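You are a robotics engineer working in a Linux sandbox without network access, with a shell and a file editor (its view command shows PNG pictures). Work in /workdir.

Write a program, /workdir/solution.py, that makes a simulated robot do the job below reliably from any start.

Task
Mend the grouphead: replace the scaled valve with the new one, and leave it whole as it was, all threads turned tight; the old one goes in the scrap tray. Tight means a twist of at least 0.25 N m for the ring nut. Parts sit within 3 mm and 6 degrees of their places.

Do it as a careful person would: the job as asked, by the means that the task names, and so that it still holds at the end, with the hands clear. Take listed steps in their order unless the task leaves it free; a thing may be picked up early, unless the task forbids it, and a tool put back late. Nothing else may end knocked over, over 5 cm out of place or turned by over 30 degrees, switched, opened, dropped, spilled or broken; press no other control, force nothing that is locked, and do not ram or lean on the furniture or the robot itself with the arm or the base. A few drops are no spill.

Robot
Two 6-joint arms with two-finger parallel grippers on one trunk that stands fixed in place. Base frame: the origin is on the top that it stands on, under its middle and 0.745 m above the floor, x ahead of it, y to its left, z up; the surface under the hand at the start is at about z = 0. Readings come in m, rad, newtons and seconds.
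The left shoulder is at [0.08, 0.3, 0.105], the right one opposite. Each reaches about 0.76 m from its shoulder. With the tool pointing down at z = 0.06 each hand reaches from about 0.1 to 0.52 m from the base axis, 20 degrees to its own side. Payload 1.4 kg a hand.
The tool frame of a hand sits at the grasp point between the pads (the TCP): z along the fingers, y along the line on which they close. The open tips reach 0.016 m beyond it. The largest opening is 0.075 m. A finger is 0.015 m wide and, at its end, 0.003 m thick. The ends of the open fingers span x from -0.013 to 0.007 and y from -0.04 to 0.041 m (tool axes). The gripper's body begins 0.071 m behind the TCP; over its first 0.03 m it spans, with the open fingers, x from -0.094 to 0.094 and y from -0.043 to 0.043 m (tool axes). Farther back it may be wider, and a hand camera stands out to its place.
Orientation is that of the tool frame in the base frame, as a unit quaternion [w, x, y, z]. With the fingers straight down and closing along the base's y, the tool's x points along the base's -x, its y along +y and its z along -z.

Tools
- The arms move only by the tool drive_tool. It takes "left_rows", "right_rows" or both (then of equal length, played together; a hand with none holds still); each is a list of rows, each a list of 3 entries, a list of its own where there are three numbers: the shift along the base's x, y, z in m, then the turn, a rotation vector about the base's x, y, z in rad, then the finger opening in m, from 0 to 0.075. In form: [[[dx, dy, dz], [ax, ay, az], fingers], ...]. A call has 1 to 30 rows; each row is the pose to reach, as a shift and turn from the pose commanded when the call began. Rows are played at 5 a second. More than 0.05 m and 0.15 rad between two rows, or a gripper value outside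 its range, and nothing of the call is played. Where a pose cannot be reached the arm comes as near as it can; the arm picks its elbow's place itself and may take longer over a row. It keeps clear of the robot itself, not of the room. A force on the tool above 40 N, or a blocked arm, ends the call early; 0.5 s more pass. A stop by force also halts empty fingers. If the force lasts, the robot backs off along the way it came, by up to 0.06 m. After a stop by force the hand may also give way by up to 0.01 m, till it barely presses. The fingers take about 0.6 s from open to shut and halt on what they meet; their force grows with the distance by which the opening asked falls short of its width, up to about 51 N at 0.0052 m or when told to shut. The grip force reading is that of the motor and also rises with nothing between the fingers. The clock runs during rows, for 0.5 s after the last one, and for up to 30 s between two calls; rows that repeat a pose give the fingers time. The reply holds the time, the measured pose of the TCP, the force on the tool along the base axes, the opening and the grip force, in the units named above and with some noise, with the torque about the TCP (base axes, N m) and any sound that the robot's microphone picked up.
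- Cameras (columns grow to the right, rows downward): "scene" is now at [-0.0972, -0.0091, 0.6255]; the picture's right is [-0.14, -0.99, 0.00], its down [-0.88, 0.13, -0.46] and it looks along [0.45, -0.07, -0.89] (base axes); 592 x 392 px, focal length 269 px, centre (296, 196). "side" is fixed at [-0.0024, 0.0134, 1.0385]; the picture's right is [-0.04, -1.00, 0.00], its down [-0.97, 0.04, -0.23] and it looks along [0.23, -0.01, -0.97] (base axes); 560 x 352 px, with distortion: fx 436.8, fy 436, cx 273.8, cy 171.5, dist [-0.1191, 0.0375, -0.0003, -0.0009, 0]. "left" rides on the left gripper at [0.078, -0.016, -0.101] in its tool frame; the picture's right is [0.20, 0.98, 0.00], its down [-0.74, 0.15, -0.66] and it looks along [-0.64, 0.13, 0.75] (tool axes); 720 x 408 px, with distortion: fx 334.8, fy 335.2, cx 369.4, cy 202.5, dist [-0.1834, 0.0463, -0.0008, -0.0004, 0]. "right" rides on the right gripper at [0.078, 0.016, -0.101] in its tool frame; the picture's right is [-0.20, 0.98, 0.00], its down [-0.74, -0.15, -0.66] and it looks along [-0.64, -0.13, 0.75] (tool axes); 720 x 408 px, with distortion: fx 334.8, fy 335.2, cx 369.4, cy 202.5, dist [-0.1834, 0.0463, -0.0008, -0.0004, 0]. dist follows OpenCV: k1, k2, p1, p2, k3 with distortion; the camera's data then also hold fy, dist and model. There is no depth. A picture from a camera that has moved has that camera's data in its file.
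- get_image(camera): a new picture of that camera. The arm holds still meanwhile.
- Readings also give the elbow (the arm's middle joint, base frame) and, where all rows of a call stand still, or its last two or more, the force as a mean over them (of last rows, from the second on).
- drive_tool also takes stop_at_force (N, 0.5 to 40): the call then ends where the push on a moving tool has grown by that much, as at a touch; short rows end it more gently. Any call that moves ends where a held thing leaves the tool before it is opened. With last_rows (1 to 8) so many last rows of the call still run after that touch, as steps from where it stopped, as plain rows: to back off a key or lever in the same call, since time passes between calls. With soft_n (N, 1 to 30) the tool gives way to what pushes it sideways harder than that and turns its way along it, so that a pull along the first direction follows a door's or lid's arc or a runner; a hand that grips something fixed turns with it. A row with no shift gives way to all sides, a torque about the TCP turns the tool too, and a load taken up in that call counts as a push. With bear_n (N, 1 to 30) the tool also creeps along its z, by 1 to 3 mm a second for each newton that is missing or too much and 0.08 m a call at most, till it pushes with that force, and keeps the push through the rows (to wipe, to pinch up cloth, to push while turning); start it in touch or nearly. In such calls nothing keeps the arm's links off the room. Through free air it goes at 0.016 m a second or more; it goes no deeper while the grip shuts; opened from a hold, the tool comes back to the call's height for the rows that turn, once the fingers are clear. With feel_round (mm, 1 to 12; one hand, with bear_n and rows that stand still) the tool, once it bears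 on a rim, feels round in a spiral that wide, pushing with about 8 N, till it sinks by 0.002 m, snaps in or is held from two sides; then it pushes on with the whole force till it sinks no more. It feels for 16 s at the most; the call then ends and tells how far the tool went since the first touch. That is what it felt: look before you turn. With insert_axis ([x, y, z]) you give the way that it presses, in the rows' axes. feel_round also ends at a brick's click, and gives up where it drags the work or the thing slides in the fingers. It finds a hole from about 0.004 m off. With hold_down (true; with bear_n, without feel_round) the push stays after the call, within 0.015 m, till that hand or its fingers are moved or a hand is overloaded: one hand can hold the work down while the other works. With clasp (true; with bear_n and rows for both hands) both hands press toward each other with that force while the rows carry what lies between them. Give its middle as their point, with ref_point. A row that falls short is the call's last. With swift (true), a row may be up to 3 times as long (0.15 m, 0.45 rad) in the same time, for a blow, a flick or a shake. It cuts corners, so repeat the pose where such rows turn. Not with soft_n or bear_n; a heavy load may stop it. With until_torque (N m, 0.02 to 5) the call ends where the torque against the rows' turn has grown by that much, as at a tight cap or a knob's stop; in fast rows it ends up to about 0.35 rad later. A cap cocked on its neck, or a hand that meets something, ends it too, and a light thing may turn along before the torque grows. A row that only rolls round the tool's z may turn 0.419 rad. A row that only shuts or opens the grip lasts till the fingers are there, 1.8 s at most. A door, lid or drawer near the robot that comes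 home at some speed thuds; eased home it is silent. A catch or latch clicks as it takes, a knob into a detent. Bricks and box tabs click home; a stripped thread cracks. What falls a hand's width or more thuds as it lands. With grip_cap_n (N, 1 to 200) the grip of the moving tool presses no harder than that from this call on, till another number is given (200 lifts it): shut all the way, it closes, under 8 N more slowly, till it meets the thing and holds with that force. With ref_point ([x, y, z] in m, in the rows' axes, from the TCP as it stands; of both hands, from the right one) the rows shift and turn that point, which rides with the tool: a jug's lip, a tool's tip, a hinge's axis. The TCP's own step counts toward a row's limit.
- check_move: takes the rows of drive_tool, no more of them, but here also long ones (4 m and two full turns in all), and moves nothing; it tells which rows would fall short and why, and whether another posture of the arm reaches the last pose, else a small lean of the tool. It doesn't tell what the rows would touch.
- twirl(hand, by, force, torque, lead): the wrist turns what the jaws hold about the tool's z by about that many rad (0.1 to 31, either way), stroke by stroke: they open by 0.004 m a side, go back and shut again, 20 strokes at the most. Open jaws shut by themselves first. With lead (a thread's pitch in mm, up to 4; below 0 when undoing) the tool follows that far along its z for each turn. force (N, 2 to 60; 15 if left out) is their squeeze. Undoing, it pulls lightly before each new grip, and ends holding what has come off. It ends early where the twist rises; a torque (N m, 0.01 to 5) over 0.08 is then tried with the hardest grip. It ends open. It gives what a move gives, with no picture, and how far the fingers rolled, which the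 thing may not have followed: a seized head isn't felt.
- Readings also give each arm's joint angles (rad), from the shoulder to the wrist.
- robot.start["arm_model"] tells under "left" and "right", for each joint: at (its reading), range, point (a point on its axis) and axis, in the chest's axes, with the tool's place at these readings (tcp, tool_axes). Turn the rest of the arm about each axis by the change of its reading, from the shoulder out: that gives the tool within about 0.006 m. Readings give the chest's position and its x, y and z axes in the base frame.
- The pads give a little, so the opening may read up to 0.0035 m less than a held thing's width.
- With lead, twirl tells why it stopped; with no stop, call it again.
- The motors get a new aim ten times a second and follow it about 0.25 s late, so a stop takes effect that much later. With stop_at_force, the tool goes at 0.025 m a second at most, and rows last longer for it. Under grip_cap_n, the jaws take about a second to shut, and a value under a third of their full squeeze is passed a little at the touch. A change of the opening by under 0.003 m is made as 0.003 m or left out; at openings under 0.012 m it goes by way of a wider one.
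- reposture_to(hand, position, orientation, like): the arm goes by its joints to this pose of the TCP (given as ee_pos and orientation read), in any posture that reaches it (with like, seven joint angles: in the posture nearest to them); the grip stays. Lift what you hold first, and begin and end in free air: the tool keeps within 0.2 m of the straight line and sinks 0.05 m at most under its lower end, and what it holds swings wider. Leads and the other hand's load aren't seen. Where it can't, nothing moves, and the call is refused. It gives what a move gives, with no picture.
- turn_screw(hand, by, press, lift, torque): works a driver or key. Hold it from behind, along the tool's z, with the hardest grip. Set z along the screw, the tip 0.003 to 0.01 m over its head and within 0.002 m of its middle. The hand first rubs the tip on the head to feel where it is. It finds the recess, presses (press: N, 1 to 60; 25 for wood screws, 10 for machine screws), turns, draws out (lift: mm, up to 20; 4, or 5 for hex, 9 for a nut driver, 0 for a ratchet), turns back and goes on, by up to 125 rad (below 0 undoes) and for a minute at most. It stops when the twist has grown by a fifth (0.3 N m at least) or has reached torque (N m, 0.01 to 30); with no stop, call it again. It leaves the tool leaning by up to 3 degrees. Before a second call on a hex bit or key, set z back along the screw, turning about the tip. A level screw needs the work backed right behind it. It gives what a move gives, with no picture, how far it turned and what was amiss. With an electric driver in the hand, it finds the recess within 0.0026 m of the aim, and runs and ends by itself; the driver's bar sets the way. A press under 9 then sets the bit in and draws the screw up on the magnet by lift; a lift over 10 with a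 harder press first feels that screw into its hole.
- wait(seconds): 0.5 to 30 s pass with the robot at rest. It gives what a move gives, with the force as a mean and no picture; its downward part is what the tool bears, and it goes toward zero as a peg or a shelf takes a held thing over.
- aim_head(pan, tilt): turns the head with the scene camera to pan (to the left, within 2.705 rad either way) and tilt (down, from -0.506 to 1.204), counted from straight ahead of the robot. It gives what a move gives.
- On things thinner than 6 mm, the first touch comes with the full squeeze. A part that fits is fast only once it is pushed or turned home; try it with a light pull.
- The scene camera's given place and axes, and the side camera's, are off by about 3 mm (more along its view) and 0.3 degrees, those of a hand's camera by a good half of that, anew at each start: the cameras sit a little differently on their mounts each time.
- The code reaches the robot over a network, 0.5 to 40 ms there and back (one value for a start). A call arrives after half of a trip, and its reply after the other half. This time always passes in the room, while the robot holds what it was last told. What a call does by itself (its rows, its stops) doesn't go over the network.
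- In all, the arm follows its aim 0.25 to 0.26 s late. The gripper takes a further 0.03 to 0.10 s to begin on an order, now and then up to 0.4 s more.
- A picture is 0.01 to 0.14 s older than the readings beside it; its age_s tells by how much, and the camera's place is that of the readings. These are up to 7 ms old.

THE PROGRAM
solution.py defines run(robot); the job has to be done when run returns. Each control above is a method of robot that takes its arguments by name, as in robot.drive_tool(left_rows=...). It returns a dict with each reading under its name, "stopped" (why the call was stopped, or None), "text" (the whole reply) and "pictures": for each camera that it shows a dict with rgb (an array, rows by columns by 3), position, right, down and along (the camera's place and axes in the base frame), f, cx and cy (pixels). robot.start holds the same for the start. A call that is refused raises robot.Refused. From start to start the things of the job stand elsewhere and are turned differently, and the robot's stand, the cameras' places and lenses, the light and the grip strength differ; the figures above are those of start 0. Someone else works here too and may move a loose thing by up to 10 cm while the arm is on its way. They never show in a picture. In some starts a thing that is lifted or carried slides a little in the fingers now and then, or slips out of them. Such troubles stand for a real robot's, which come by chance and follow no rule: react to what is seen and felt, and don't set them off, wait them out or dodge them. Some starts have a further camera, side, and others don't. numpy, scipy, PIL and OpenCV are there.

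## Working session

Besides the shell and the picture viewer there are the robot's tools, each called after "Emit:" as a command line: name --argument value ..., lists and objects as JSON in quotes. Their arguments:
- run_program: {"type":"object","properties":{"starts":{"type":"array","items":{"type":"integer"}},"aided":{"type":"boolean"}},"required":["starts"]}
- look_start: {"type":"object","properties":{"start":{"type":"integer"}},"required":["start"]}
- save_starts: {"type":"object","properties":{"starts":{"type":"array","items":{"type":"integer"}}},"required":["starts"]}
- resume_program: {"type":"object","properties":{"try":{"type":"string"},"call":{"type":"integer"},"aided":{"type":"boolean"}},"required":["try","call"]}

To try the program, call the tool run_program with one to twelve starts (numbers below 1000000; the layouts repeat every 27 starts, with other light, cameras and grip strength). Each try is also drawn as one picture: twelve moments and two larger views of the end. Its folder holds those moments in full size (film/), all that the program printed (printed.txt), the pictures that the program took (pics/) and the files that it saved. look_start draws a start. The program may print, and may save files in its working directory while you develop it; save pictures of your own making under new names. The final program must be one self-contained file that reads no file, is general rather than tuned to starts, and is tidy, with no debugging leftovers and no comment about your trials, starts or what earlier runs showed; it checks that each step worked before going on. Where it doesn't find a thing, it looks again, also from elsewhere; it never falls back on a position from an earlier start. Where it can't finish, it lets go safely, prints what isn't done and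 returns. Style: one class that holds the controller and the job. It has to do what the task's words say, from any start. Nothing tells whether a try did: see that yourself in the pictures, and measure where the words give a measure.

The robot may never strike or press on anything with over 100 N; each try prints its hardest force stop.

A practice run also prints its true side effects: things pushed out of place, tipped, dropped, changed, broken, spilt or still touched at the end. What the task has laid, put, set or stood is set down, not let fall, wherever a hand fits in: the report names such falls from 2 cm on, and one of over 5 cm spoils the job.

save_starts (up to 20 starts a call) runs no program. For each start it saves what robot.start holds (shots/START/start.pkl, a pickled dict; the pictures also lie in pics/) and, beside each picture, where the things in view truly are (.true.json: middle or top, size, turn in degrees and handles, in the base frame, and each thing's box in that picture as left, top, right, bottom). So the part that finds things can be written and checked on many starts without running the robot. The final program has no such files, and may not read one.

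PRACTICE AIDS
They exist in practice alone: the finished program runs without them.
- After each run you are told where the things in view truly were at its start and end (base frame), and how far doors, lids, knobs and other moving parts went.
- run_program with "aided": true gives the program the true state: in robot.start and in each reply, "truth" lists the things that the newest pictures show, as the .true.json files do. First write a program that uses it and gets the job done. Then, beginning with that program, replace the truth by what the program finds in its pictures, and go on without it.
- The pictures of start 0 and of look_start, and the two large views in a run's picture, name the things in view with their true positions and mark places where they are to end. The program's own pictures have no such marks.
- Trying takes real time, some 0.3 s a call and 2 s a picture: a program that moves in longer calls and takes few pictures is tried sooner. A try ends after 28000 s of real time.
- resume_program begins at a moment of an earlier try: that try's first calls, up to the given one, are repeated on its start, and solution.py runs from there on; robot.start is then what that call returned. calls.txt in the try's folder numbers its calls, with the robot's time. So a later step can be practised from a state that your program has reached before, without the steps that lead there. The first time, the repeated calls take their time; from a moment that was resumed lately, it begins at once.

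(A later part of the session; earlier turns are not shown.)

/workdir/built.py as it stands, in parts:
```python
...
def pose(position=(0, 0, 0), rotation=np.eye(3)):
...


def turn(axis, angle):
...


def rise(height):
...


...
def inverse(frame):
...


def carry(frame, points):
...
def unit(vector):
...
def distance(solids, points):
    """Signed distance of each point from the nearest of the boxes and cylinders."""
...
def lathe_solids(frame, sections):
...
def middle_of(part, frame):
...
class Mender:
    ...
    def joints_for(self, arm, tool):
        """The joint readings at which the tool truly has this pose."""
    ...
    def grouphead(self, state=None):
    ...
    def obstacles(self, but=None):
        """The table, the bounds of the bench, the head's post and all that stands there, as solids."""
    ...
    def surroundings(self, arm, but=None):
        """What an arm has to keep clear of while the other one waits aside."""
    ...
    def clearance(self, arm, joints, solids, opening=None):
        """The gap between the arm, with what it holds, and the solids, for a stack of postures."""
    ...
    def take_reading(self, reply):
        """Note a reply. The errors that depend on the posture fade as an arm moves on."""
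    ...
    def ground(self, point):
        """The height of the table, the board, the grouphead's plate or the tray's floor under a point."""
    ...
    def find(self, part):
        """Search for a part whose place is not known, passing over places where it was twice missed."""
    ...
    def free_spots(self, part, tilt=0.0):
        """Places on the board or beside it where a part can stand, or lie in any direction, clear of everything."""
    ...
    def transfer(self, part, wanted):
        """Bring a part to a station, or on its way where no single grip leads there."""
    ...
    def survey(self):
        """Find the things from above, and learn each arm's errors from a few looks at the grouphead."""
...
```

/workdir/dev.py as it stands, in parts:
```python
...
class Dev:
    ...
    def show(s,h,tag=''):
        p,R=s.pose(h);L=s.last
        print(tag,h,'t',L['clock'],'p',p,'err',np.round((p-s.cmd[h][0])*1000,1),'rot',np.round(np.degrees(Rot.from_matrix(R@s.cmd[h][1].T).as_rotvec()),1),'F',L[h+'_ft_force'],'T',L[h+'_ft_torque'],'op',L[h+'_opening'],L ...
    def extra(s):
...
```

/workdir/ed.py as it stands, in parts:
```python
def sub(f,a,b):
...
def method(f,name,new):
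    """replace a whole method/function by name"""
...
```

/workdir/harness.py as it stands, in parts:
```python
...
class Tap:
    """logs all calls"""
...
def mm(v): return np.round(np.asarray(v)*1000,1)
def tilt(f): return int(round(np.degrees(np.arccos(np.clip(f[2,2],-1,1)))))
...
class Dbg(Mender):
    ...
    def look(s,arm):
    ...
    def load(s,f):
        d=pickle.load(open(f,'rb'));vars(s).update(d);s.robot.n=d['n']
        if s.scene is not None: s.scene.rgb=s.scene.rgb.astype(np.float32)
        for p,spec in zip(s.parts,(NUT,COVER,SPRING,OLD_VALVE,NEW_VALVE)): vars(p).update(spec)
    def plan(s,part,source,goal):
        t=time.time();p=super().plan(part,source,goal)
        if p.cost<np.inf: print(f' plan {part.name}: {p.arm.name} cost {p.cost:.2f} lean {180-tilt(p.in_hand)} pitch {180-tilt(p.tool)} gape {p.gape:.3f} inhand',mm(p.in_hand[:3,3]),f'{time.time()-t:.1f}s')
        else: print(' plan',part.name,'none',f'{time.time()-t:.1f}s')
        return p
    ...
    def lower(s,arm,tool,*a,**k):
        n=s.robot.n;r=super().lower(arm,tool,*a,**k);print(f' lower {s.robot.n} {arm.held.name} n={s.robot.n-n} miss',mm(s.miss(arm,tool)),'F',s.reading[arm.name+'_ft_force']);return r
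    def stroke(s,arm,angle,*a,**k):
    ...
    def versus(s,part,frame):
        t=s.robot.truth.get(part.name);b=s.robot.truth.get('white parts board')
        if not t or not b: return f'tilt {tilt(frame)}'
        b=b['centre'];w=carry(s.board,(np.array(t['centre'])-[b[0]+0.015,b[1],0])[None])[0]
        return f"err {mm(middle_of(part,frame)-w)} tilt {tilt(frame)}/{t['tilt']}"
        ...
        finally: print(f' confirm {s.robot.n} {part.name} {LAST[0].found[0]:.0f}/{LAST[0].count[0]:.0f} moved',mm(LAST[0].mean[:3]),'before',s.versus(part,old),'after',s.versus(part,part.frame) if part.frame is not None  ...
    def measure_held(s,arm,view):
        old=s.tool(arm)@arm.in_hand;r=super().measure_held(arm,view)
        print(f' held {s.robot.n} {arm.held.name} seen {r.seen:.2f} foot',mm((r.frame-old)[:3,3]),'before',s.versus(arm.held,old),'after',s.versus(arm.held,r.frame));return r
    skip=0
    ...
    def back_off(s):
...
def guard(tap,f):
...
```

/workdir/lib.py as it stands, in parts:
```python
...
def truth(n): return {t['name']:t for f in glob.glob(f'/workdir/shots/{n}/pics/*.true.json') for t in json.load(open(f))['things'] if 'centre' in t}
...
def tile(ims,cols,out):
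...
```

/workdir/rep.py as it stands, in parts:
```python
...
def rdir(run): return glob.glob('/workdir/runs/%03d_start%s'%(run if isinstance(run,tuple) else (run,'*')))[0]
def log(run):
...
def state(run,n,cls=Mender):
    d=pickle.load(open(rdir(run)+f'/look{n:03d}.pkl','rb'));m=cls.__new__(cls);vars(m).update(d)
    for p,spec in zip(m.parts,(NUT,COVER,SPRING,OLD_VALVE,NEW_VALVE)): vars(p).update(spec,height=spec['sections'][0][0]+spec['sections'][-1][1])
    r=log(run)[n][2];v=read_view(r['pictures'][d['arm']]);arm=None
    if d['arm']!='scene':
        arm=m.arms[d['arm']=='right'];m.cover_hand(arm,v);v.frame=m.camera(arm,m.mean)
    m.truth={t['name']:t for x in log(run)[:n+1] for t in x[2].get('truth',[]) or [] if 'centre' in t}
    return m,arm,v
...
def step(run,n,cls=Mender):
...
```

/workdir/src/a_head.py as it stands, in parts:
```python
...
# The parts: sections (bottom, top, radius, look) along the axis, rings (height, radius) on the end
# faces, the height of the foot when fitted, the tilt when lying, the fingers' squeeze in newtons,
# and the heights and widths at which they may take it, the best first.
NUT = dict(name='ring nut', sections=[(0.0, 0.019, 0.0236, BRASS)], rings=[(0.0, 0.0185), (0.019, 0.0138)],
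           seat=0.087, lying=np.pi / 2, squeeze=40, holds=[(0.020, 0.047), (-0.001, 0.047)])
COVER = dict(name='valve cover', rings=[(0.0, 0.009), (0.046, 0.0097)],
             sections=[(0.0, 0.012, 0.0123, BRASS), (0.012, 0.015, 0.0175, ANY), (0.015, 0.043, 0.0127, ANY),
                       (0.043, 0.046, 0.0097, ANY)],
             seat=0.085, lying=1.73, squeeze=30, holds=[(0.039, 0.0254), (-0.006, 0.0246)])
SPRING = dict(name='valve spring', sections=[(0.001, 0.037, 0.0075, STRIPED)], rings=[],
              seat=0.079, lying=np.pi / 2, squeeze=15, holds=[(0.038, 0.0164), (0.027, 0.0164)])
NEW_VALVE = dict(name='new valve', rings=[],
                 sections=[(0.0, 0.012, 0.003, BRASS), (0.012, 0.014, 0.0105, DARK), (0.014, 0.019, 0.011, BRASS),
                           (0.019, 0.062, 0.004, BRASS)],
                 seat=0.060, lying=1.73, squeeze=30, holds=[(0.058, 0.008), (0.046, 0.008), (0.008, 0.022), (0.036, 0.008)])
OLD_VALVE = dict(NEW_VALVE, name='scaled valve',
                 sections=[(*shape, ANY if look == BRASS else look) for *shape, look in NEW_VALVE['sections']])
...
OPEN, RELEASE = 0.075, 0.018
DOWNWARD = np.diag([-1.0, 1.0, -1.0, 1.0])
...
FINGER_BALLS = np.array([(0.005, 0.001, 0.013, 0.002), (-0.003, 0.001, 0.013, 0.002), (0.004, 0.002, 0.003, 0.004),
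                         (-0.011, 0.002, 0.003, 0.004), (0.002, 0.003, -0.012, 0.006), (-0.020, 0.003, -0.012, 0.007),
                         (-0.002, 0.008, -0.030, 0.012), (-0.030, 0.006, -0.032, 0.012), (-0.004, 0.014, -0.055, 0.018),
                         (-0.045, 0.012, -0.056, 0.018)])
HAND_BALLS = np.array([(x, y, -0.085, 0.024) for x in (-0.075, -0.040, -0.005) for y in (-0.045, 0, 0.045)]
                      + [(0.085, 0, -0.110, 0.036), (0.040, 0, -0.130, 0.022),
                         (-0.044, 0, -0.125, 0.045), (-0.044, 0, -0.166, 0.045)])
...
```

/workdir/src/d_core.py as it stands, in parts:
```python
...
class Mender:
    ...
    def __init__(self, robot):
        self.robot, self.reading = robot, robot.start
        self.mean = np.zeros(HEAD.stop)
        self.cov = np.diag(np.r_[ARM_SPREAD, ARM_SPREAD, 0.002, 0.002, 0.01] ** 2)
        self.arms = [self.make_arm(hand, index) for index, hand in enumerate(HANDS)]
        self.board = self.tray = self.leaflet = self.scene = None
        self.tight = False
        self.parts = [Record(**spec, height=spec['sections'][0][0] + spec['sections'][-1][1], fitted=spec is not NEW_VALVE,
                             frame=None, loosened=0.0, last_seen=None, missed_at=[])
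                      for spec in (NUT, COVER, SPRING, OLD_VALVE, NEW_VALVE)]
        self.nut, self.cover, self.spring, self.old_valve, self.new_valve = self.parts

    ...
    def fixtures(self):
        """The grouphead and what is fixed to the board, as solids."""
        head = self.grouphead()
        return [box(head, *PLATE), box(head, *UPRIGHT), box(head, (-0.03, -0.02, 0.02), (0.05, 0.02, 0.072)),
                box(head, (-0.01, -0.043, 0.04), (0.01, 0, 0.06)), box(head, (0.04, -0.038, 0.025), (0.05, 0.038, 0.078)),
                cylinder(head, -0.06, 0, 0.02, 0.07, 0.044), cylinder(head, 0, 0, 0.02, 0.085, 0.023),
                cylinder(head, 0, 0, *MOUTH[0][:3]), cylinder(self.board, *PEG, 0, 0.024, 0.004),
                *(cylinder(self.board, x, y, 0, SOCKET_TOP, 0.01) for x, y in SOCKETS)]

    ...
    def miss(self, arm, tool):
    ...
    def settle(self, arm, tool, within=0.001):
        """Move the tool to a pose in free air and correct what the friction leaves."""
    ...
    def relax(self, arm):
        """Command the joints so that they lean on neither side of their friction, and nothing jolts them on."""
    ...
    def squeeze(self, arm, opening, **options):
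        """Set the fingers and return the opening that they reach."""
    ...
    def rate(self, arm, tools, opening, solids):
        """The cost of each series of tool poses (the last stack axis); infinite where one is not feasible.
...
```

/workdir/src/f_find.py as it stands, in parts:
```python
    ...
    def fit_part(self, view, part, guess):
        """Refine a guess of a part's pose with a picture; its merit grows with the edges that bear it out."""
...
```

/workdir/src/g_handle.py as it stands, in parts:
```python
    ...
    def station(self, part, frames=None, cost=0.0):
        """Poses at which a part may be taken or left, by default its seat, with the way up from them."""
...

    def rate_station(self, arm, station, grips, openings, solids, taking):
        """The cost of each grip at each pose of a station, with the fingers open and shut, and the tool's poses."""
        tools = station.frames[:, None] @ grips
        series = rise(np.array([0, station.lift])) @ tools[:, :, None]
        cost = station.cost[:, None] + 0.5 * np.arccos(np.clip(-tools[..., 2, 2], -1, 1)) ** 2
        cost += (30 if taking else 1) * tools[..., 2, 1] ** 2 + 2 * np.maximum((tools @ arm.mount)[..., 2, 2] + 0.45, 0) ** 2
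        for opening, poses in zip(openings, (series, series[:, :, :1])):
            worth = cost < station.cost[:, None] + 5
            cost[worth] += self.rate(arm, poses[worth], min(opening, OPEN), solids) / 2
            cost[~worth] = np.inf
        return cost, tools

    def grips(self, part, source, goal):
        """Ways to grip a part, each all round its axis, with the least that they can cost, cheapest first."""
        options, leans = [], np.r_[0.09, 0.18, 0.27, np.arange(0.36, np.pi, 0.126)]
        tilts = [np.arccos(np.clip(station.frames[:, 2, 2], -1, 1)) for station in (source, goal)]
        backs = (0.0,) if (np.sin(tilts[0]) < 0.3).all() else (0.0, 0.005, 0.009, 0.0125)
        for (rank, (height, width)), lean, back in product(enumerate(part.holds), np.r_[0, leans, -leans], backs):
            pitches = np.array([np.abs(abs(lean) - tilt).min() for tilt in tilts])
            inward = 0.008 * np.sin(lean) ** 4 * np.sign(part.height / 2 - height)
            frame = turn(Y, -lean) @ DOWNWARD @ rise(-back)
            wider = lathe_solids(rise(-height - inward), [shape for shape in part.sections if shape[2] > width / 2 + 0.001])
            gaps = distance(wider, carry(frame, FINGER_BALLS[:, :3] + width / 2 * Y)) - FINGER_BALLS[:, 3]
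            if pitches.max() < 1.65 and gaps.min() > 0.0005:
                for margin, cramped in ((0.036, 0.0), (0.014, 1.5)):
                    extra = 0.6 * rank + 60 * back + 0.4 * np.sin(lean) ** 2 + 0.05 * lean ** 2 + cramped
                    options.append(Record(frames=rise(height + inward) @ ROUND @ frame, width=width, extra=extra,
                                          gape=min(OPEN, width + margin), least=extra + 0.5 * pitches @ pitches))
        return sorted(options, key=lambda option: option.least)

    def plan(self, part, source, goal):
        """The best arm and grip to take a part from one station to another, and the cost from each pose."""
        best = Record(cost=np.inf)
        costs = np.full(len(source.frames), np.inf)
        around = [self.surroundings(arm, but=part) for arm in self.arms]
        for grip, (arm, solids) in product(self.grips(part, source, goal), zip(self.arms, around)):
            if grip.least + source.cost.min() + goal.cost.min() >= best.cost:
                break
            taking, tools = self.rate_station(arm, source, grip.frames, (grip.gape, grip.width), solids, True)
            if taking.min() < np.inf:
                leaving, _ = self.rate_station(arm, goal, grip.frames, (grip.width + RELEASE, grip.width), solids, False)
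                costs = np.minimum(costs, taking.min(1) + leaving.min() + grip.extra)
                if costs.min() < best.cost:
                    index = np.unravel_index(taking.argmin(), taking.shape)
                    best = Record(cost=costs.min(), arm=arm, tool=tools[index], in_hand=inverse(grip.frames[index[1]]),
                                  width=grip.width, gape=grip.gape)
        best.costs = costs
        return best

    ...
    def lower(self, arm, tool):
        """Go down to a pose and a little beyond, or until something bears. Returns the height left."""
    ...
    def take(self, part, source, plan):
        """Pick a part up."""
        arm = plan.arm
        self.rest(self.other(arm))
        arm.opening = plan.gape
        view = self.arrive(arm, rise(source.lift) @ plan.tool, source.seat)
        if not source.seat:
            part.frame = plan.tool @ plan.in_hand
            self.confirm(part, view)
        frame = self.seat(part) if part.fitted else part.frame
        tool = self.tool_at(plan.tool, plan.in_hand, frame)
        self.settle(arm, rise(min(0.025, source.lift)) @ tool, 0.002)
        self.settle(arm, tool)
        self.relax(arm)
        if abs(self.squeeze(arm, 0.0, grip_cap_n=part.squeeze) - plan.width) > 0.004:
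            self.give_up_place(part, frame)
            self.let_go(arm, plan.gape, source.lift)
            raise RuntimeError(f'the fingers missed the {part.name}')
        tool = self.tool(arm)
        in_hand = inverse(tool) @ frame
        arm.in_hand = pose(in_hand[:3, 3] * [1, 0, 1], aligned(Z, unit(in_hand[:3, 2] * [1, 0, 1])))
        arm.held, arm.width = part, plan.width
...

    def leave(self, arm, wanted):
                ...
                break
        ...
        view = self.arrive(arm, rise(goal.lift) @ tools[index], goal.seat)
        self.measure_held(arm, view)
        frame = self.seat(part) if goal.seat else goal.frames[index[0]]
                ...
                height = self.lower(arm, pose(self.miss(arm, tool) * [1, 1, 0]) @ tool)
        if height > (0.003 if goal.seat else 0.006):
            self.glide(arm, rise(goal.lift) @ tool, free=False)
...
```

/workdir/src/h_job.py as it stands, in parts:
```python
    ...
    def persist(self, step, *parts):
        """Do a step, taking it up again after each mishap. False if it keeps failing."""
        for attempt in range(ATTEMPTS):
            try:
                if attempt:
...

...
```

```bash
cd /workdir; cat > t.py <<'E'
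from ed import *
A='src/a_head.py';G='src/g_handle.py';F='src/f_find.py';D='src/d_core.py';H='src/h_job.py'
sub(A,"""HAND_BALLS = np.array([(x, y, -0.085, 0.024) for x in (-0.075, -0.040, -0.005) for y in (-0.045, 0, 0.045)]
""","""HAND_BALLS = np.array([(x, y, z, 0.024) for x, z in ((-0.076, -0.068), (-0.040, -0.078), (-0.005, -0.085))
                       for y in (-0.045, 0, 0.045)]
""")
sub(A,"""# faces, the height of the foot when fitted, the tilt when lying, the fingers' squeeze in newtons,
# and the heights and widths at which they may take it, the best first.""",
"""# faces, the height of the foot when fitted, how far above that it is already guided, the tilt when
# lying, the fingers' squeeze in newtons, and the heights and widths to take it at, the best first.""")
sub(A,"seat=0.087, lying","seat=0.087, guided=0.004, lying")
sub(A,"seat=0.085, lying","seat=0.085, guided=0.006, lying")
sub(A,"seat=0.079, lying","seat=0.079, guided=0.012, lying")
sub(A,"seat=0.060, lying=1.73, squeeze=30, holds","seat=0.060, guided=0.010, lying=1.73, squeeze=30,\n                 holds")
sub(D,"SOCKET_TOP, 0.01) for","SOCKET_TOP, 0.0115) for")
sub(D,"        self.tight = False\n","        self.tight, self.tried = False, []\n")
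sub(H,'''False if it keeps failing."""
''','''False if it keeps failing."""
        self.tried = []
''')
method(G,'rate_station','''
    def rate_station(self, arm, station, grips, openings, solids, taking):
        """The cost of each grip at each pose of a station, with the fingers open and shut, and the tool's poses."""
        tools = station.frames[:, None] @ grips
        series = rise(np.array([0, station.lift])) @ tools[:, :, None]
        cost = station.cost[:, None] + 0.5 * np.arccos(np.clip(-tools[..., 2, 2], -1, 1)) ** 2
        cost += (30 if taking else 1) * tools[..., 2, 1] ** 2
        cost += (30 if station.seat else 2) * np.maximum((tools @ arm.mount)[..., 2, 2] + 0.45, 0) ** 2
        for tool in self.tried * taking:
            cost += np.exp(-(((tools - tool) * [4, 4, 4, 50]) ** 2).sum((-2, -1)))
        for opening, poses in zip(openings, (series, series[:, :, :1])):
            worth = cost < station.cost[:, None] + 5
            cost[worth] += self.rate(arm, poses[worth], min(opening, OPEN), solids) / 2
            cost[~worth] = np.inf
        return cost, tools
''')
method(G,'grips','''
    def grips(self, part, source, goal):
        """Ways to grip a part, each all round its axis, with the least that they can cost, cheapest first.

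        The hand is drawn back from a slender lying part just so far that the fingertips clear the ground.
        """
        options, leans = [], np.r_[0.09, 0.18, 0.27, np.arange(0.36, np.pi, 0.1)]
        tilts = [np.arccos(np.clip(station.frames[:, 2, 2], -1, 1)) for station in (source, goal)]
        resting = rise(-self.ground(middle_of(part, source.frames[0]))) @ source.frames[0]
        for (rank, (height, width)), lean in product(enumerate(part.holds), np.r_[0, leans, -leans]):
            pitches = np.array([np.abs(abs(lean) - tilt).min() for tilt in tilts])
            inward = 0.008 * np.sin(lean) ** 4 * np.sign(part.height / 2 - height)
            frames = rise(height + inward) @ ROUND @ turn(Y, -lean) @ DOWNWARD
            tool = min(resting @ frames, key=lambda tool: tool[2, 2])
            lowest = (carry(tool, FINGER_BALLS[:, :3])[:, 2] - FINGER_BALLS[:, 3]).min()
            wider = lathe_solids(np.eye(4), [shape for shape in part.sections if shape[2] > width / 2 + 0.001])
            for tip_gap in (0.0015, 0.005) if lowest < 0.0015 else (None,):
                back = 0.0 if tip_gap is None else (tip_gap - lowest) / max(-tool[2, 2], 0.1)
                fingers = carry(frames[0] @ rise(-back), FINGER_BALLS[:, :3] + width / 2 * Y)
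                if pitches.max() > 1.65 or back > 0.0135 or (distance(wider, fingers) < FINGER_BALLS[:, 3] + 0.0005).any():
                    continue
                for margin, cramped in ((0.030, 0.0), (0.014, 1.2)):
                    extra = 0.6 * rank + 60 * back + 0.4 * np.sin(lean) ** 2 + 0.05 * lean ** 2 + cramped
                    options.append(Record(frames=frames @ rise(-back), width=width, gape=min(OPEN, width + margin),
                                          tip_gap=tip_gap, extra=extra, least=extra + 0.5 * pitches @ pitches))
        return sorted(options, key=lambda option: option.least)
''')
sub(G,"width=grip.width, gape=grip.gape)","width=grip.width, gape=grip.gape, tip_gap=grip.tip_gap)")
sub(G,"""        self.settle(arm, tool)
        self.relax(arm)
        if abs(self.squeeze(arm, 0.0, grip_cap_n=part.squeeze) - plan.width) > 0.004:
""","""        self.tried.append(tool)
        if plan.tip_gap is None:
            self.settle(arm, tool)
        else:
            self.settle(arm, rise(0.007) @ tool, 0.0015)
            frame = rise(self.lower(arm, rise(-plan.tip_gap - 0.002) @ tool) - 0.002) @ frame
        self.relax(arm)
        blocked = self.miss(arm, tool)[2] > 0.007
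        if blocked or abs(self.squeeze(arm, 0.0, grip_cap_n=part.squeeze) - plan.width) > 0.004:
""")
sub(G,"if height > (0.003 if goal.seat else 0.006):","if height > (part.guided if goal.seat else 0.010):")
method(F,'measure_held','''
    def fit_held(self, arm, view, swing):
        """Fit the held part in a picture, supposing that it has swung by about an angle between the pads."""
        tool = self.tool(arm)
        pads = tool @ rise(0.005)
        frame = pads @ turn(Y, swing) @ inverse(pads) @ tool @ arm.in_hand
        along, closing = frame[:3, 2], tool[:3, 1]
        across, lever = np.cross(closing, along), np.cross(closing, middle_of(arm.held, frame) - pads[:3, 3])
        modes = np.array([[*0.003 * along, 0, 0, 0], [*0.0015 * across, 0, 0, 0], [*0.0005 * closing, 0, 0, 0],
                          (0.08 if swing else 0.04) * np.r_[lever, closing], [0, 0, 0, *0.01 * across]])
        return self.fit_part(view, arm.held, Record(frame=frame, merit=0.0, cov=modes.T @ modes))

    def measure_held(self, arm, view):
        """See how the held part has slid or swung between the fingers."""
        result = self.fit_held(arm, view, 0.0)
        if result.seen > 0.4:
            arm.in_hand = inverse(self.tool(arm)) @ result.frame
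            return
        result = max((self.fit_held(arm, view, swing) for swing in np.arange(-1.65, 1.7, 0.14)), key=lambda fit: fit.merit)
        if result.seen > 0.55:
            arm.in_hand = inverse(self.tool(arm)) @ result.frame
            raise RuntimeError(f'the {arm.held.name} has swung in the fingers')
''')
sub('harness.py','''    def measure_held(s,arm,view):
        old=s.tool(arm)@arm.in_hand;r=super().measure_held(arm,view)
        print(''','''    def fit_held(s,arm,view,swing):
        old=s.tool(arm)@arm.in_hand;r=super().fit_held(arm,view,swing)
        if not swing or r.seen>0.5: print(''')
sub('harness.py',"f' lower {s.robot.n} {arm.held.name} n=","f' lower {s.robot.n} {arm.held.name if arm.held else None} n=")
sub('harness.py',"lean {180-tilt(p.in_hand)} pitch {180-tilt(p.tool)} gape {p.gape:.3f}","lean {180-tilt(p.in_hand)} pitch {180-tilt(p.tool)} gape {p.gape:.3f} tip {p.tip_gap}")
sub('harness.py',"        if s.scene is not None: s.scene.rgb=s.scene.rgb.astype(np.float32)","        s.tried=[]\n        if s.scene is not None: s.scene.rgb=s.scene.rgb.astype(np.float32)")
sub('rep.py',"m=cls.__new__(cls);vars(m).update(d)\n    for p,spec in zip(m.parts,(NUT,COVER,SPRING,OLD_VALVE,NEW_VALVE)): vars(p).update(spec)\n","m=cls.__new__(cls);vars(m).update(d);m.tried=[]\n    for p,spec in zip(m.parts,(NUT,COVER,SPRING,OLD_VALVE,NEW_VALVE)): vars(p).update(spec)\n")
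E
python t.py; cat dry.py | head -60
```

```text
from harness import *
# dry run with an ideal robot, no pictures
class Fake:
    Refused=KeyError
    def __init__(s,n):
        s.start=start(n);s.start['truth']=list(truth(n).values());s.r=dict(s.start,stopped=None,text='');s.ch={h:read_chain(s.start,h) for h in HANDS}
        s.T={h:link_frames(s.ch[h],np.array(s.start[h+'_joint angles'])[JOINTS])[-1] for h in HANDS};s.w=0.047
    def reposture_to(s,**k): return s.r
    def drive_tool(s,**k):
        for h in HANDS:
            if h+'_rows' in k:
                R=k[h+'_rows'];P=np.array([[0,0,0]]+[r[0] for r in R]);assert length(np.diff(P,axis=0)).max()<0.05
                d,w,o=R[-1];T=s.T[h]=pose(s.T[h][:3,3]+d,spin(w)@s.T[h][:3,:3]);q=solve_joints(s.ch[h],T);q=q-np.clip(q-np.array(s.r[h+'_joint angles'])[JOINTS],-.009,.009)
                s.r=dict(s.r);s.r[h+'_joint angles']=list(np.insert(q,2,0));s.r[h+'_ee_pos']=link_frames(s.ch[h],q)[-1][:3,3];s.r[h+'_opening']=o
        return s.r
class Dry(Aided):
    def look(s,arm): return None
    def confirm(s,a,v): pass
    def holds(s,a,p): return True
    def measure_held(s,a,v): pass
    def settle(s,*a): Mender.settle(s,*a)
    def lower(s,*a): return Mender.lower(s,*a)
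    def stroke(s,*a): return Mender.stroke(s,*a)
import sys
for n in map(int,sys.argv[1:]):
    tap=Tap(Fake(n));m=Dry(tap);t0=time.time();print('== start',n)
    try:
        m.survey();a,g=m.plan_strokes();print(' strokes',a.name,len(g),np.degrees(np.arccos(min(1,-g[0,2,2]))).round());m.unscrew()
        for p in(m.nut,m.cover,m.spring): m.transfer(p,m.free_spots(p))
        m.transfer(m.old_valve,m.tray_spots(m.old_valve))
        for p in(m.new_valve,m.spring,m.cover,m.nut): m.transfer(p,m.station(p))
    except RuntimeError as e: print('FAIL',e)
    print('calls',tap.n,time.time()-t0)
```

```bash
cd /workdir; cat > t.py <<'E'
from rep import *
import re,sys
class P(Dbg):
    def take(s,part,source,plan):
        a=plan.arm;a.held,a.in_hand,a.width=part,plan.in_hand,plan.width;part.frame=None
    def leave(s,arm,goal):
        part=arm.held
        cost,tools=s.rate_station(arm,goal,ROUND@inverse(arm.in_hand),(arm.width+RELEASE,arm.width),s.surroundings(arm),False)
        i=np.unravel_index(cost.argmin(),cost.shape);part.frame=goal.frames[i[0]];part.fitted=goal.seat;arm.held=None
        q=s.joints_for(arm,tools[i])
        print('   leave cost %.2f'%cost.min(),'seat' if goal.seat else mm(middle_of(part,part.frame)),tilt(part.frame),'q',q.round(2),'gap',mm(s.clearance(arm,q,s.surroundings(arm,but=part),0.03)))
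for S in map(int,sys.argv[1:]):
    L=open(rdir((22,S))+'/dbg.txt').read();n=int(re.search(r'== step (\d+) put_in new valve',L).group(1))
    m=step((22,S),n,P);print('###',S,mm(middle_of(m.new_valve,m.new_valve.frame)),tilt(m.new_valve.frame))
    for k in range(3):
        try: m.transfer(m.new_valve,m.station(m.new_valve))
        except RuntimeError as e: print(e);break
        if m.new_valve.fitted: break
E
(python t.py 29 48 51 > tmp/a.txt 2>&1 &  python t.py 52 53 27 > tmp/b.txt 2>&1; wait); cat tmp/a.txt tmp/b.txt
```

```text
### 29 [412.9 -52.3  17.7] 115
 plan new valve none 0.6s
 plan new valve: left cost 0.85 lean 0 pitch 0 gape 0.038 tip None inhand [-0.  0. 58.] 0.9s
 plan new valve none 0.5s
 plan new valve none 6.1s
 plan new valve none 0.2s
 plan new valve none 0.6s
 plan new valve: right cost 3.64 lean 124 pitch 9 gape 0.038 tip 0.005 inhand [ 45.    0.  -17.3] 2.4s
   leave cost 1.91 [ 327.8 -187.7    9. ] 99 q [ 0.37  0.06  2.23  0.51  1.4  -0.31] gap 1.0
 plan new valve none 1.0s
 plan new valve: left cost 0.85 lean 0 pitch 0 gape 0.038 tip None inhand [-0.  0. 58.] 0.7s
 plan new valve none 1.3s
 plan new valve none 5.3s
 plan new valve none 0.2s
 plan new valve none 1.8s
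 plan new valve: right cost 3.48 lean 95 pitch 4 gape 0.038 tip 0.005 inhand [38.  0.  9.] 3.6s
   leave cost 1.30 [ 207.8 -188.1    9. ] 99 q [ 0.66  0.06  2.22  0.98  1.58 -0.05] gap 5.0
 plan new valve none 1.4s
 plan new valve: left cost 0.85 lean 0 pitch 0 gape 0.038 tip None inhand [-0.  0. 58.] 0.8s
 plan new valve none 2.0s
 plan new valve none 6.2s
 plan new valve none 0.1s
 plan new valve none 2.9s
 plan new valve: right cost 3.47 lean 95 pitch 4 gape 0.038 tip 0.005 inhand [38.  0.  9.] 3.0s
   leave cost 1.30 [ 207.8 -188.1    9. ] 99 q [ 0.66  0.06  2.22  0.98  1.58 -0.05] gap 5.0
### 48 [ 383.  -195.7    8.9] 99
 plan new valve none 1.2s
 plan new valve: left cost 0.82 lean 5 pitch 5 gape 0.038 tip None inhand [ 5.2 -0.  57.8] 0.7s
 plan new valve: left cost 4.86 lean 55 pitch 44 gape 0.038 tip 0.0015 inhand [-34.7  -0.   37.1] 1.0s
   leave cost 1.67 [255.  243.8  43. ] 0 q [ 1.34 -0.12  2.7   0.89  2.44 -1.1 ] gap 6.4
 plan new valve: left cost 0.30 lean 5 pitch 5 gape 0.038 tip None inhand [ 5.2 -0.  57.8] 0.3s
   leave cost 0.27 seat 0 q [0.55 0.28 1.5  1.2  1.54 0.01] gap 5.6
### 51 [358.6 -68.1  20.8] 100
 plan new valve none 0.9s
 plan new valve: left cost 0.86 lean 5 pitch 5 gape 0.038 tip None inhand [ 5.2  0.  57.8] 0.7s
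 plan new valve none 1.0s
 plan new valve none 6.7s
 plan new valve none 0.2s
 plan new valve none 1.6s
 plan new valve: right cost 3.74 lean 124 pitch 24 gape 0.052 tip 0.005 inhand [9.8 0.  3. ] 1.9s
   leave cost 0.97 [202.8 195.1  21. ] 99 q [1.37 0.69 1.24 0.74 1.8  0.6 ] gap 4.8
 plan new valve none 1.7s
 plan new valve: left cost 0.86 lean 5 pitch 5 gape 0.038 tip None inhand [ 5.2  0.  57.8] 1.1s
 plan new valve none 2.3s
 plan new valve none 6.1s
 plan new valve none 0.2s
 plan new valve none 1.7s
 plan new valve: left cost 3.18 lean 89 pitch 10 gape 0.038 tip 0.005 inhand [38.   0.  13.1] 4.9s
   leave cost 0.85 [202.8 195.1  21. ] 99 q [0.45 0.04 2.21 1.03 1.5  0.42] gap 5.0
 plan new valve none 1.0s
 plan new valve: left cost 0.86 lean 5 pitch 5 gape 0.038 tip None inhand [ 5.2  0.  57.8] 0.7s
 plan new valve none 1.2s
 plan new valve none 5.5s
 plan new valve none 0.1s
 plan new valve none 1.2s
 plan new valve: left cost 3.04 lean 95 pitch 4 gape 0.038 tip 0.005 inhand [38.  0.  9.] 3.1s
   leave cost 0.84 [202.8 195.1  21. ] 99 q [ 0.48 -0.06  2.28  0.97  1.54  0.45] gap 5.0
### 52 [ 413.1 -141.2   17.5] 115
 plan new valve none 0.6s
 plan new valve: left cost 0.87 lean 5 pitch 5 gape 0.038 tip None inhand [ 5.2  0.  57.8] 1.0s
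 plan new valve none 0.4s
 plan new valve none 6.5s
 plan new valve none 0.2s
 plan new valve none 0.6s
 plan new valve: right cost 3.05 lean 124 pitch 9 gape 0.038 tip 0.005 inhand [ 45.   0. -17.] 2.1s
   leave cost 1.37 [208.4 195.8  21. ] 99 q [1.28 0.89 0.93 0.94 1.73 0.45] gap 1.3
 plan new valve none 1.7s
 plan new valve: left cost 0.87 lean 5 pitch 5 gape 0.038 tip None inhand [ 5.2  0.  57.8] 1.1s
 plan new valve none 2.7s
 plan new valve none 7.0s
 plan new valve none 0.1s
 plan new valve none 2.0s
 plan new valve: left cost 3.19 lean 89 pitch 10 gape 0.038 tip 0.005 inhand [38.   0.  13.1] 5.9s
   leave cost 0.85 [208.4 195.8  21. ] 99 q [0.42 0.05 2.2  1.05 1.48 0.43] gap 5.0
 plan new valve none 1.0s
 plan new valve: left cost 0.87 lean 5 pitch 5 gape 0.038 tip None inhand [ 5.2  0.  57.8] 1.0s
 plan new valve none 1.6s
 plan new valve none 5.9s
 plan new valve none 0.1s
 plan new valve none 1.5s
 plan new valve: left cost 3.04 lean 95 pitch 4 gape 0.038 tip 0.005 inhand [38.  0.  9.] 3.0s
   leave cost 0.84 [208.4 195.8  21. ] 99 q [ 0.45 -0.05  2.27  0.99  1.52  0.47] gap 5.0
### 53 [ 248.9 -321.8    9.4] 100
 plan new valve none 1.3s
 plan new valve: left cost 0.85 lean 10 pitch 10 gape 0.038 tip None inhand [10.4  0.  57.1] 0.9s
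 plan new valve none 2.0s
 plan new valve: right cost 4.37 lean 72 pitch 27 gape 0.038 tip 0.0015 inhand [-49.   -0.   28.8] 4.4s
 plan new valve: right cost 7.49 lean 89 pitch 10 gape 0.038 tip 0.005 inhand [-38.   0.  13.] 3.1s
   leave cost 4.74 [203.2 145.8  21. ] 99 q [1.23 0.82 1.02 1.19 1.65 0.42] gap 4.6
 plan new valve: right cost 3.86 lean 72 pitch 27 gape 0.038 tip 0.0015 inhand [-49.   -0.   28.8] 1.6s
   leave cost 1.79 seat 0 q [0.45 0.42 2.04 0.44 0.33 1.87] gap 3.5
### 27 [301.3 -78.   42.8] 0
 plan new valve: left cost 0.36 lean 10 pitch 11 gape 0.038 tip None inhand [10.4 -0.  57.1] 0.5s
   leave cost 0.29 seat 0 q [ 0.62  0.11  1.72  1.15  1.55 -0.06] gap 5.3
```

```bash
cd /workdir; cat > t.py <<'E'
from rep import *
run=(22,52);m,arm,v=state(run,225);L=log(run);m.tried=[]
print('head',m.grouphead()[:3,3],'parts',[(p.name,mm(p.frame[:3,3])) for p in m.parts if p.frame is not None])
names=['table','b1','b2','post','board','leaflet','plate','upright','body','side','x','dome','neck','mouth','peg','s1','s2']
for i in range(226,246):
    r=L[i][2]
    if 'right_ee_pos' not in r: continue
    m.take_reading(r);T=m.tool(arm);S=m.obstacles()
    g=[m.clearance(arm,arm.joints,[s],0.008) for s in S[:1]+S[4:]];k=int(np.argmin(g))
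    b=carry(T,HAND_BALLS[:,:3]);gb=distance(S,b)-HAND_BALLS[:,3]
    t=[x for x in r.get('truth',[]) or [] if x['name']=='new valve' and 'centre' in x]
    print(i,mm(T[:3,3]),'F',r['right_ft_force'],'T',r['right_ft_torque'],'q',arm.joints.round(2),'gap',mm(g[k]),k,'ball',gb.argmin(),mm(gb.min()),t and (t[0]['centre'],t[0]['tilt']))
print(arm.chain.limits.T)
tile([bgr(v,1),bgr(state(run,246)[2],1)],2,'tmp/a.png')
E
python t.py
```

```text
head [0.3041 0.0762 0.    ] parts [('ring nut', array([248.4, 276.1,  12. ])), ('valve cover', array([368.9, 275.1,  12. ])), ('valve spring', array([288.5, 194.9,  11. ])), ('scaled valve', array([ 251.8, -113.1,   30.7]))]
226 [308.5  52.9 151.8] F [3.0, -2.8, 3.2] T [-0.32, -0.05, -0.04] q [ 0.96 -0.09  2.18 -0.03  1.53 -0.06] gap 42.2 10 ball 9 59.1 ([0.313, 0.061, 0.12], 5)
227 [308.4  53.  152. ] F [3.7, -0.3, 0.6] T [-0.19, -0.13, -0.08] q [ 0.96 -0.1   2.18 -0.04  1.52 -0.07] gap 42.3 10 ball 9 58.5 ([0.313, 0.061, 0.119], 5)
228 [308.3  53.  151.8] F [3.7, 0.5, -0.5] T [-0.21, -0.13, -0.14] q [ 0.96 -0.1   2.19 -0.04  1.51 -0.07] gap 42.1 10 ball 9 57.8 ([0.313, 0.061, 0.119], 5)
229 [308.4  53.1 151.7] F [4.2, -0.9, 1.1] T [-0.27, -0.1, -0.13] q [ 0.95 -0.1   2.19 -0.05  1.51 -0.07] gap 42.1 10 ball 9 57.3 ([0.313, 0.061, 0.119], 5)
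230 [308.1  53.4 151.8] F [4.1, -1.4, 0.3] T [-0.24, -0.13, -0.15] q [ 0.95 -0.1   2.19 -0.05  1.5  -0.08] gap 42.2 10 ball 9 57.2 ([0.313, 0.061, 0.119], 5)
231 [308.   53.4 151.8] F [4.8, -1.5, 0.3] T [-0.22, -0.16, -0.14] q [ 0.95 -0.1   2.19 -0.05  1.5  -0.08] gap 42.2 10 ball 9 57.2 ([0.313, 0.061, 0.119], 5)
232 [307.7  53.2 152.3] F [4.4, 0.1, 0.8] T [-0.27, -0.11, -0.16] q [ 0.95 -0.1   2.19 -0.05  1.5  -0.08] gap 42.7 10 ball 9 57.5 ([0.312, 0.061, 0.119], 5)
233 [306.3  51.7 151. ] F [3.9, -1.3, 2.1] T [-0.26, -0.09, -0.13] q [ 0.95 -0.12  2.25 -0.12  1.5  -0.08] gap 41.8 10 ball 9 51.0 ([0.312, 0.06, 0.119], 5)
234 [312.   55.2 148.1] F [-0.8, -3.5, -1.0] T [0.03, -0.1, 0.06] q [ 0.95 -0.1   2.26 -0.18  1.51 -0.08] gap 39.1 10 ball 9 45.7 ([0.316, 0.066, 0.117], 5)
235 [310.8  52.4 147.9] F [-1.1, -2.3, -0.9] T [-0.05, -0.09, -0.06] q [ 0.95 -0.11  2.26 -0.17  1.51 -0.08] gap 38.8 10 ball 9 46.6 ([0.314, 0.063, 0.117], 5)
236 [314.9  54.3 147.4] F [-0.2, -0.6, 0.6] T [-0.05, 0.03, 0.0] q [ 0.95 -0.09  2.26 -0.18  1.54 -0.01] gap 38.6 10 ball 9 44.0 ([0.318, 0.066, 0.116], 2)
237 [317.9  62.1 147.6] F [-1.6, -3.3, -0.4] T [-0.02, -0.01, 0.08] q [ 0.95 -0.07  2.25 -0.23  1.54 -0.  ] gap 39.1 10 ball 9 39.8 ([0.322, 0.073, 0.117], 3)
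238 [317.2  58.5 147.4] F [-2.0, -1.8, 0.0] T [0.03, -0.02, -0.03] q [ 0.94 -0.08  2.27 -0.23  1.53  0.  ] gap 39.0 10 ball 9 39.6 ([0.319, 0.071, 0.117], 3)
239 [320.2  65.7 147.3] F [-2.0, -2.5, 1.2] T [0.04, 0.0, 0.03] q [ 0.94 -0.04  2.2  -0.16  1.52  0.  ] gap 38.5 10 ball 9 44.2 ([0.323, 0.077, 0.116], 1)
240 [323.6  71.5 144.6] F [-1.1, -4.4, -0.7] T [0.0, -0.04, 0.07] q [ 0.94 -0.02  2.21 -0.22  1.52  0.01] gap 36.2 10 ball 9 38.7 ([0.327, 0.082, 0.113], 2)
241 [320.9  70.  147.7] F [-3.2, -1.9, 0.0] T [0.0, -0.04, -0.03] q [ 0.94 -0.03  2.21 -0.21  1.51  0.01] gap 39.2 10 ball 9 41.1 ([0.323, 0.082, 0.116], 3)
242 [322.6  76.6 147.5] F [-2.9, -2.3, -0.8] T [0.05, -0.01, -0.05] q [ 0.94 -0.    2.16 -0.16  1.49 -0.03] gap 38.9 10 ball 9 44.9 ([0.325, 0.088, 0.116], 1)
243 [292.   66.4 159.1] F [3.2, 3.6, 0.3] T [0.03, -0.06, -0.02] q [ 0.98 -0.11  2.18 -0.05  1.46 -0.04] gap 49.9 10 ball 9 61.0 ([0.295, 0.076, 0.127], 1)
244 [291.4  65.5 194.6] F [0.8, 0.8, -2.4] T [0.04, -0.06, 0.0] q [ 0.98 -0.13  2.04  0.13  1.46 -0.04] gap 85.3 10 ball 9 96.7 ([0.294, 0.075, 0.162], 1)
245 [296.7  68.  158.1] F [0.7, -0.2, 1.2] T [-0.06, 0.0, 0.02] q [ 0.98 -0.09  2.17 -0.05  1.49 -0.02] gap 48.9 10 ball 9 59.8 ([0.3, 0.078, 0.126], 1)
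[[-2.5831 -1.5359  0.0349 -1.5359  0.0349 -2.0595]
 [ 3.0194  2.0595  3.0543  1.5359  3.1067  2.0595]]
```

View /workdir/tmp/a.png

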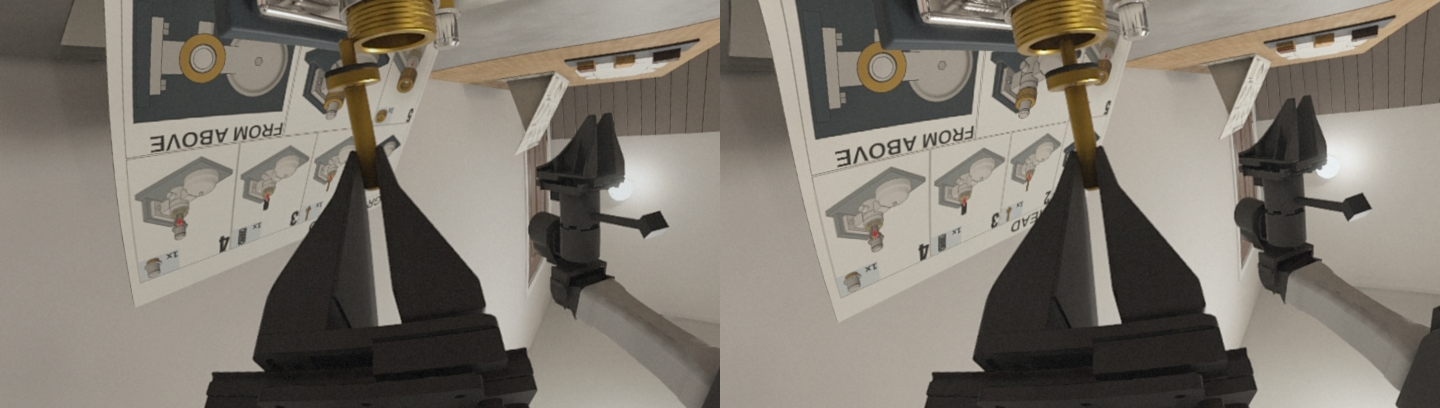

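```bash
cd /workdir; cat > solution.py <<'E'
import sys;sys.path.insert(0,'/workdir')
from harness import *
def run(robot):
    S=int(os.getcwd().split('start')[-1].split('_')[0])
    tap=Tap(robot);m=Dbg(tap)
    def go():
        m.survey();p=m.new_valve
        T=lambda: (tap.truth['new valve']['centre'],tap.truth['new valve']['tilt'])
        for cap,h in {21:[(1,0.060),(2,0.062),(4,0.064)],26:[(2,0.058),(1,0.063),(8,0.064)],24:[(1,0.056),(3,0.061),(2,0.064)]}[S]:
            try:
                if p.frame is None: m.find(p)
                if tilt(p.frame)<30: print('standing');break
                f=p.frame;a=unit(f[:3,2]*[1,1,0]);pt=f[:3,3]+h*f[:3,2];g=m.ground(pt);opts=[]
                for arm in m.arms:
                    for sg in (1,-1):
                        tool=pose(np.r_[pt[:2]+0.0013*-sg*a[:2],g+0.0165],np.array([sg*a,np.cross(-Z,sg*a),-Z]).T)
                        c=m.rate(arm,(rise(np.array([0,0.075]))@tool)[None],0.03,m.surroundings(arm,but=p))[0];opts.append((c,arm,tool,sg))
                c,arm,tool,sg=min(opts,key=lambda o:o[0]);print('TRIAL cap',cap,'h',h,'cost',c,arm.name,sg,T())
                p.squeeze=cap;src=m.station(p,f);src.lift=0.075
                m.take(p,src,Record(arm=arm,tool=tool,in_hand=inverse(tool)@f,width=0.008,gape=0.03,tip_gap=0.0015))
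                R=lambda: (m.reading[arm.name+'_opening'],m.reading[arm.name+'_gripper_force'])
                print('RESULT lifted',T(),R());m.look(arm)
                m.take_reading(tap.wait(seconds=2));print('RESULT waited',T(),R())
                m.squeeze(arm,0.0,grip_cap_n=30);print('RESULT firm',T(),R());v=m.look(arm)
                try: m.measure_held(arm,v)
                except RuntimeError as e: print(e)
                print('RESULT in hand',mm(arm.in_hand[:3,3]),180-tilt(arm.in_hand))
                m.leave(arm,m.free_spots(p,p.lying if tilt(m.tool(arm)@arm.in_hand)>50 else 0.0));m.look(arm);print('RESULT left',T())
                p.frame=None;p.last_seen=world_pt(m,T()[0])
            except RuntimeError as e: print('Mishap',e,T());m.back_off()
    guard(tap,go)
def world_pt(m,p):
    b=m.robot.truth['white parts board']['centre'];return carry(m.board,(np.array(p)-[b[0]+0.015,b[1],0])[None])[0]
E
```

```text
(no output)
```

Emit:
run_program --starts '[21,26,24]' --aided true

```text
start 21: the program ran to its end; ended at 150 s after 100 calls; force stops 0; side effects: none; picture: runs/023_start21/film.png
truly, at the start (base frame, m): new valve middle [0.38, -0.194, 0.009], turned 76.0 degrees; valve cover middle [0.35, 0.125, 0.108], turned -90.0 degrees; ring nut middle [0.35, 0.125, 0.096], turned -90.0 degrees; scrap tray top [0.28, -0.04, 0.016], turned 90.0 degrees; spare grouphead middle [0.328, 0.125, 0.055], turned -90.0 degrees; white parts board middle [0.335, 0.125, 0.014], turned -90.0 degrees; grouphead leaflet middle [0.608, 0.232, 0.133], turned -92.0 degrees; scrap tray middle [0.28, -0.04, 0.023], turned -90.0 degrees
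truly, at the end (base frame, m): new valve middle [0.414, -0.187, 0.009], turned 88.0 degrees; valve cover middle [0.35, 0.125, 0.108], turned -90.0 degrees; ring nut middle [0.35, 0.125, 0.096], turned -90.0 degrees; scrap tray top [0.28, -0.04, 0.016], turned 90.0 degrees; scrap tray middle [0.28, -0.04, 0.023], turned -90.0 degrees; spare grouphead middle [0.328, 0.125, 0.055], turned -90.0 degrees; white parts board middle [0.335, 0.125, 0.014], turned -90.0 degrees; grouphead leaflet middle [0.608, 0.232, 0.133], turned -92.0 degrees

start 26: the program ran to its end; ended at 111 s after 64 calls; force stops 0; side effects: group valve is still touched; picture: runs/023_start26/film.png
truly, at the start (base frame, m): new valve middle [0.251, -0.321, 0.009], turned -28.0 degrees; valve cover middle [0.3, 0.025, 0.108], turned -90.0 degrees; ring nut middle [0.3, 0.025, 0.096], turned -90.0 degrees; scrap tray top [0.247, -0.131, 0.016], turned 72.0 degrees; scrap tray middle [0.247, -0.131, 0.023], turned -108.0 degrees; grouphead leaflet middle [0.55, 0.096, 0.133], turned -94.0 degrees; spare grouphead middle [0.278, 0.025, 0.055], turned -90.0 degrees; white parts board middle [0.285, 0.025, 0.014], turned -90.0 degrees
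truly, at the end (base frame, m): new valve middle [0.217, -0.29, 0.059], turned -48.0 degrees; valve cover middle [0.3, 0.025, 0.108], turned -90.0 degrees; ring nut middle [0.3, 0.025, 0.096], turned -90.0 degrees; scrap tray top [0.247, -0.131, 0.016], turned 72.0 degrees; scrap tray middle [0.247, -0.131, 0.023], turned -108.0 degrees; spare grouphead middle [0.278, 0.025, 0.055], turned -90.0 degrees; white parts board middle [0.285, 0.025, 0.014], turned -90.0 degrees
CRASH Traceback (most recent call last):

start 24: the program ran to its end; ended at 54 s after 28 calls; force stops 3, the hardest at 40 N; side effects: group leaflet is still touched; picture: runs/023_start24/film.png
truly, at the start (base frame, m): new valve middle [0.36, -0.067, 0.021], turned 159.0 degrees; valve cover middle [0.3, 0.075, 0.108], turned -90.0 degrees; ring nut middle [0.3, 0.075, 0.096], turned -90.0 degrees; scrap tray top [0.23, -0.09, 0.016], turned 90.0 degrees; grouphead leaflet middle [0.531, 0.112, 0.133], turned -88.0 degrees; spare grouphead middle [0.278, 0.075, 0.055], turned -90.0 degrees; white parts board middle [0.285, 0.075, 0.014], turned -90.0 degrees; scrap tray middle [0.23, -0.09, 0.023], turned -90.0 degrees
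truly, at the end (base frame, m): new valve middle [0.36, -0.067, 0.021], turned 159.0 degrees; valve cover middle [0.3, 0.075, 0.108], turned -90.0 degrees; ring nut middle [0.3, 0.075, 0.096], turned -90.0 degrees; scrap tray top [0.23, -0.09, 0.016], turned 90.0 degrees; grouphead leaflet middle [0.58, 0.081, 0.133], turned -88.0 degrees; white parts board middle [0.285, 0.075, 0.014], turned -90.0 degrees; spare grouphead middle [0.278, 0.075, 0.055], turned -90.0 degrees; scrap tray middle [0.23, -0.09, 0.023], turned -90.0 degrees
Mishap the left arm was stopped on its way: stopped in row 8 (left hand): the force on the tool passed its lim
Mishap the left arm was stopped on its way: stopped in row 4 (left hand): the force on the tool passed its lim
Mishap the left arm was stopped on its way: stopped in row 5 (left hand): the force on the tool passed its lim
CRASH Traceback (most recent call last):
```

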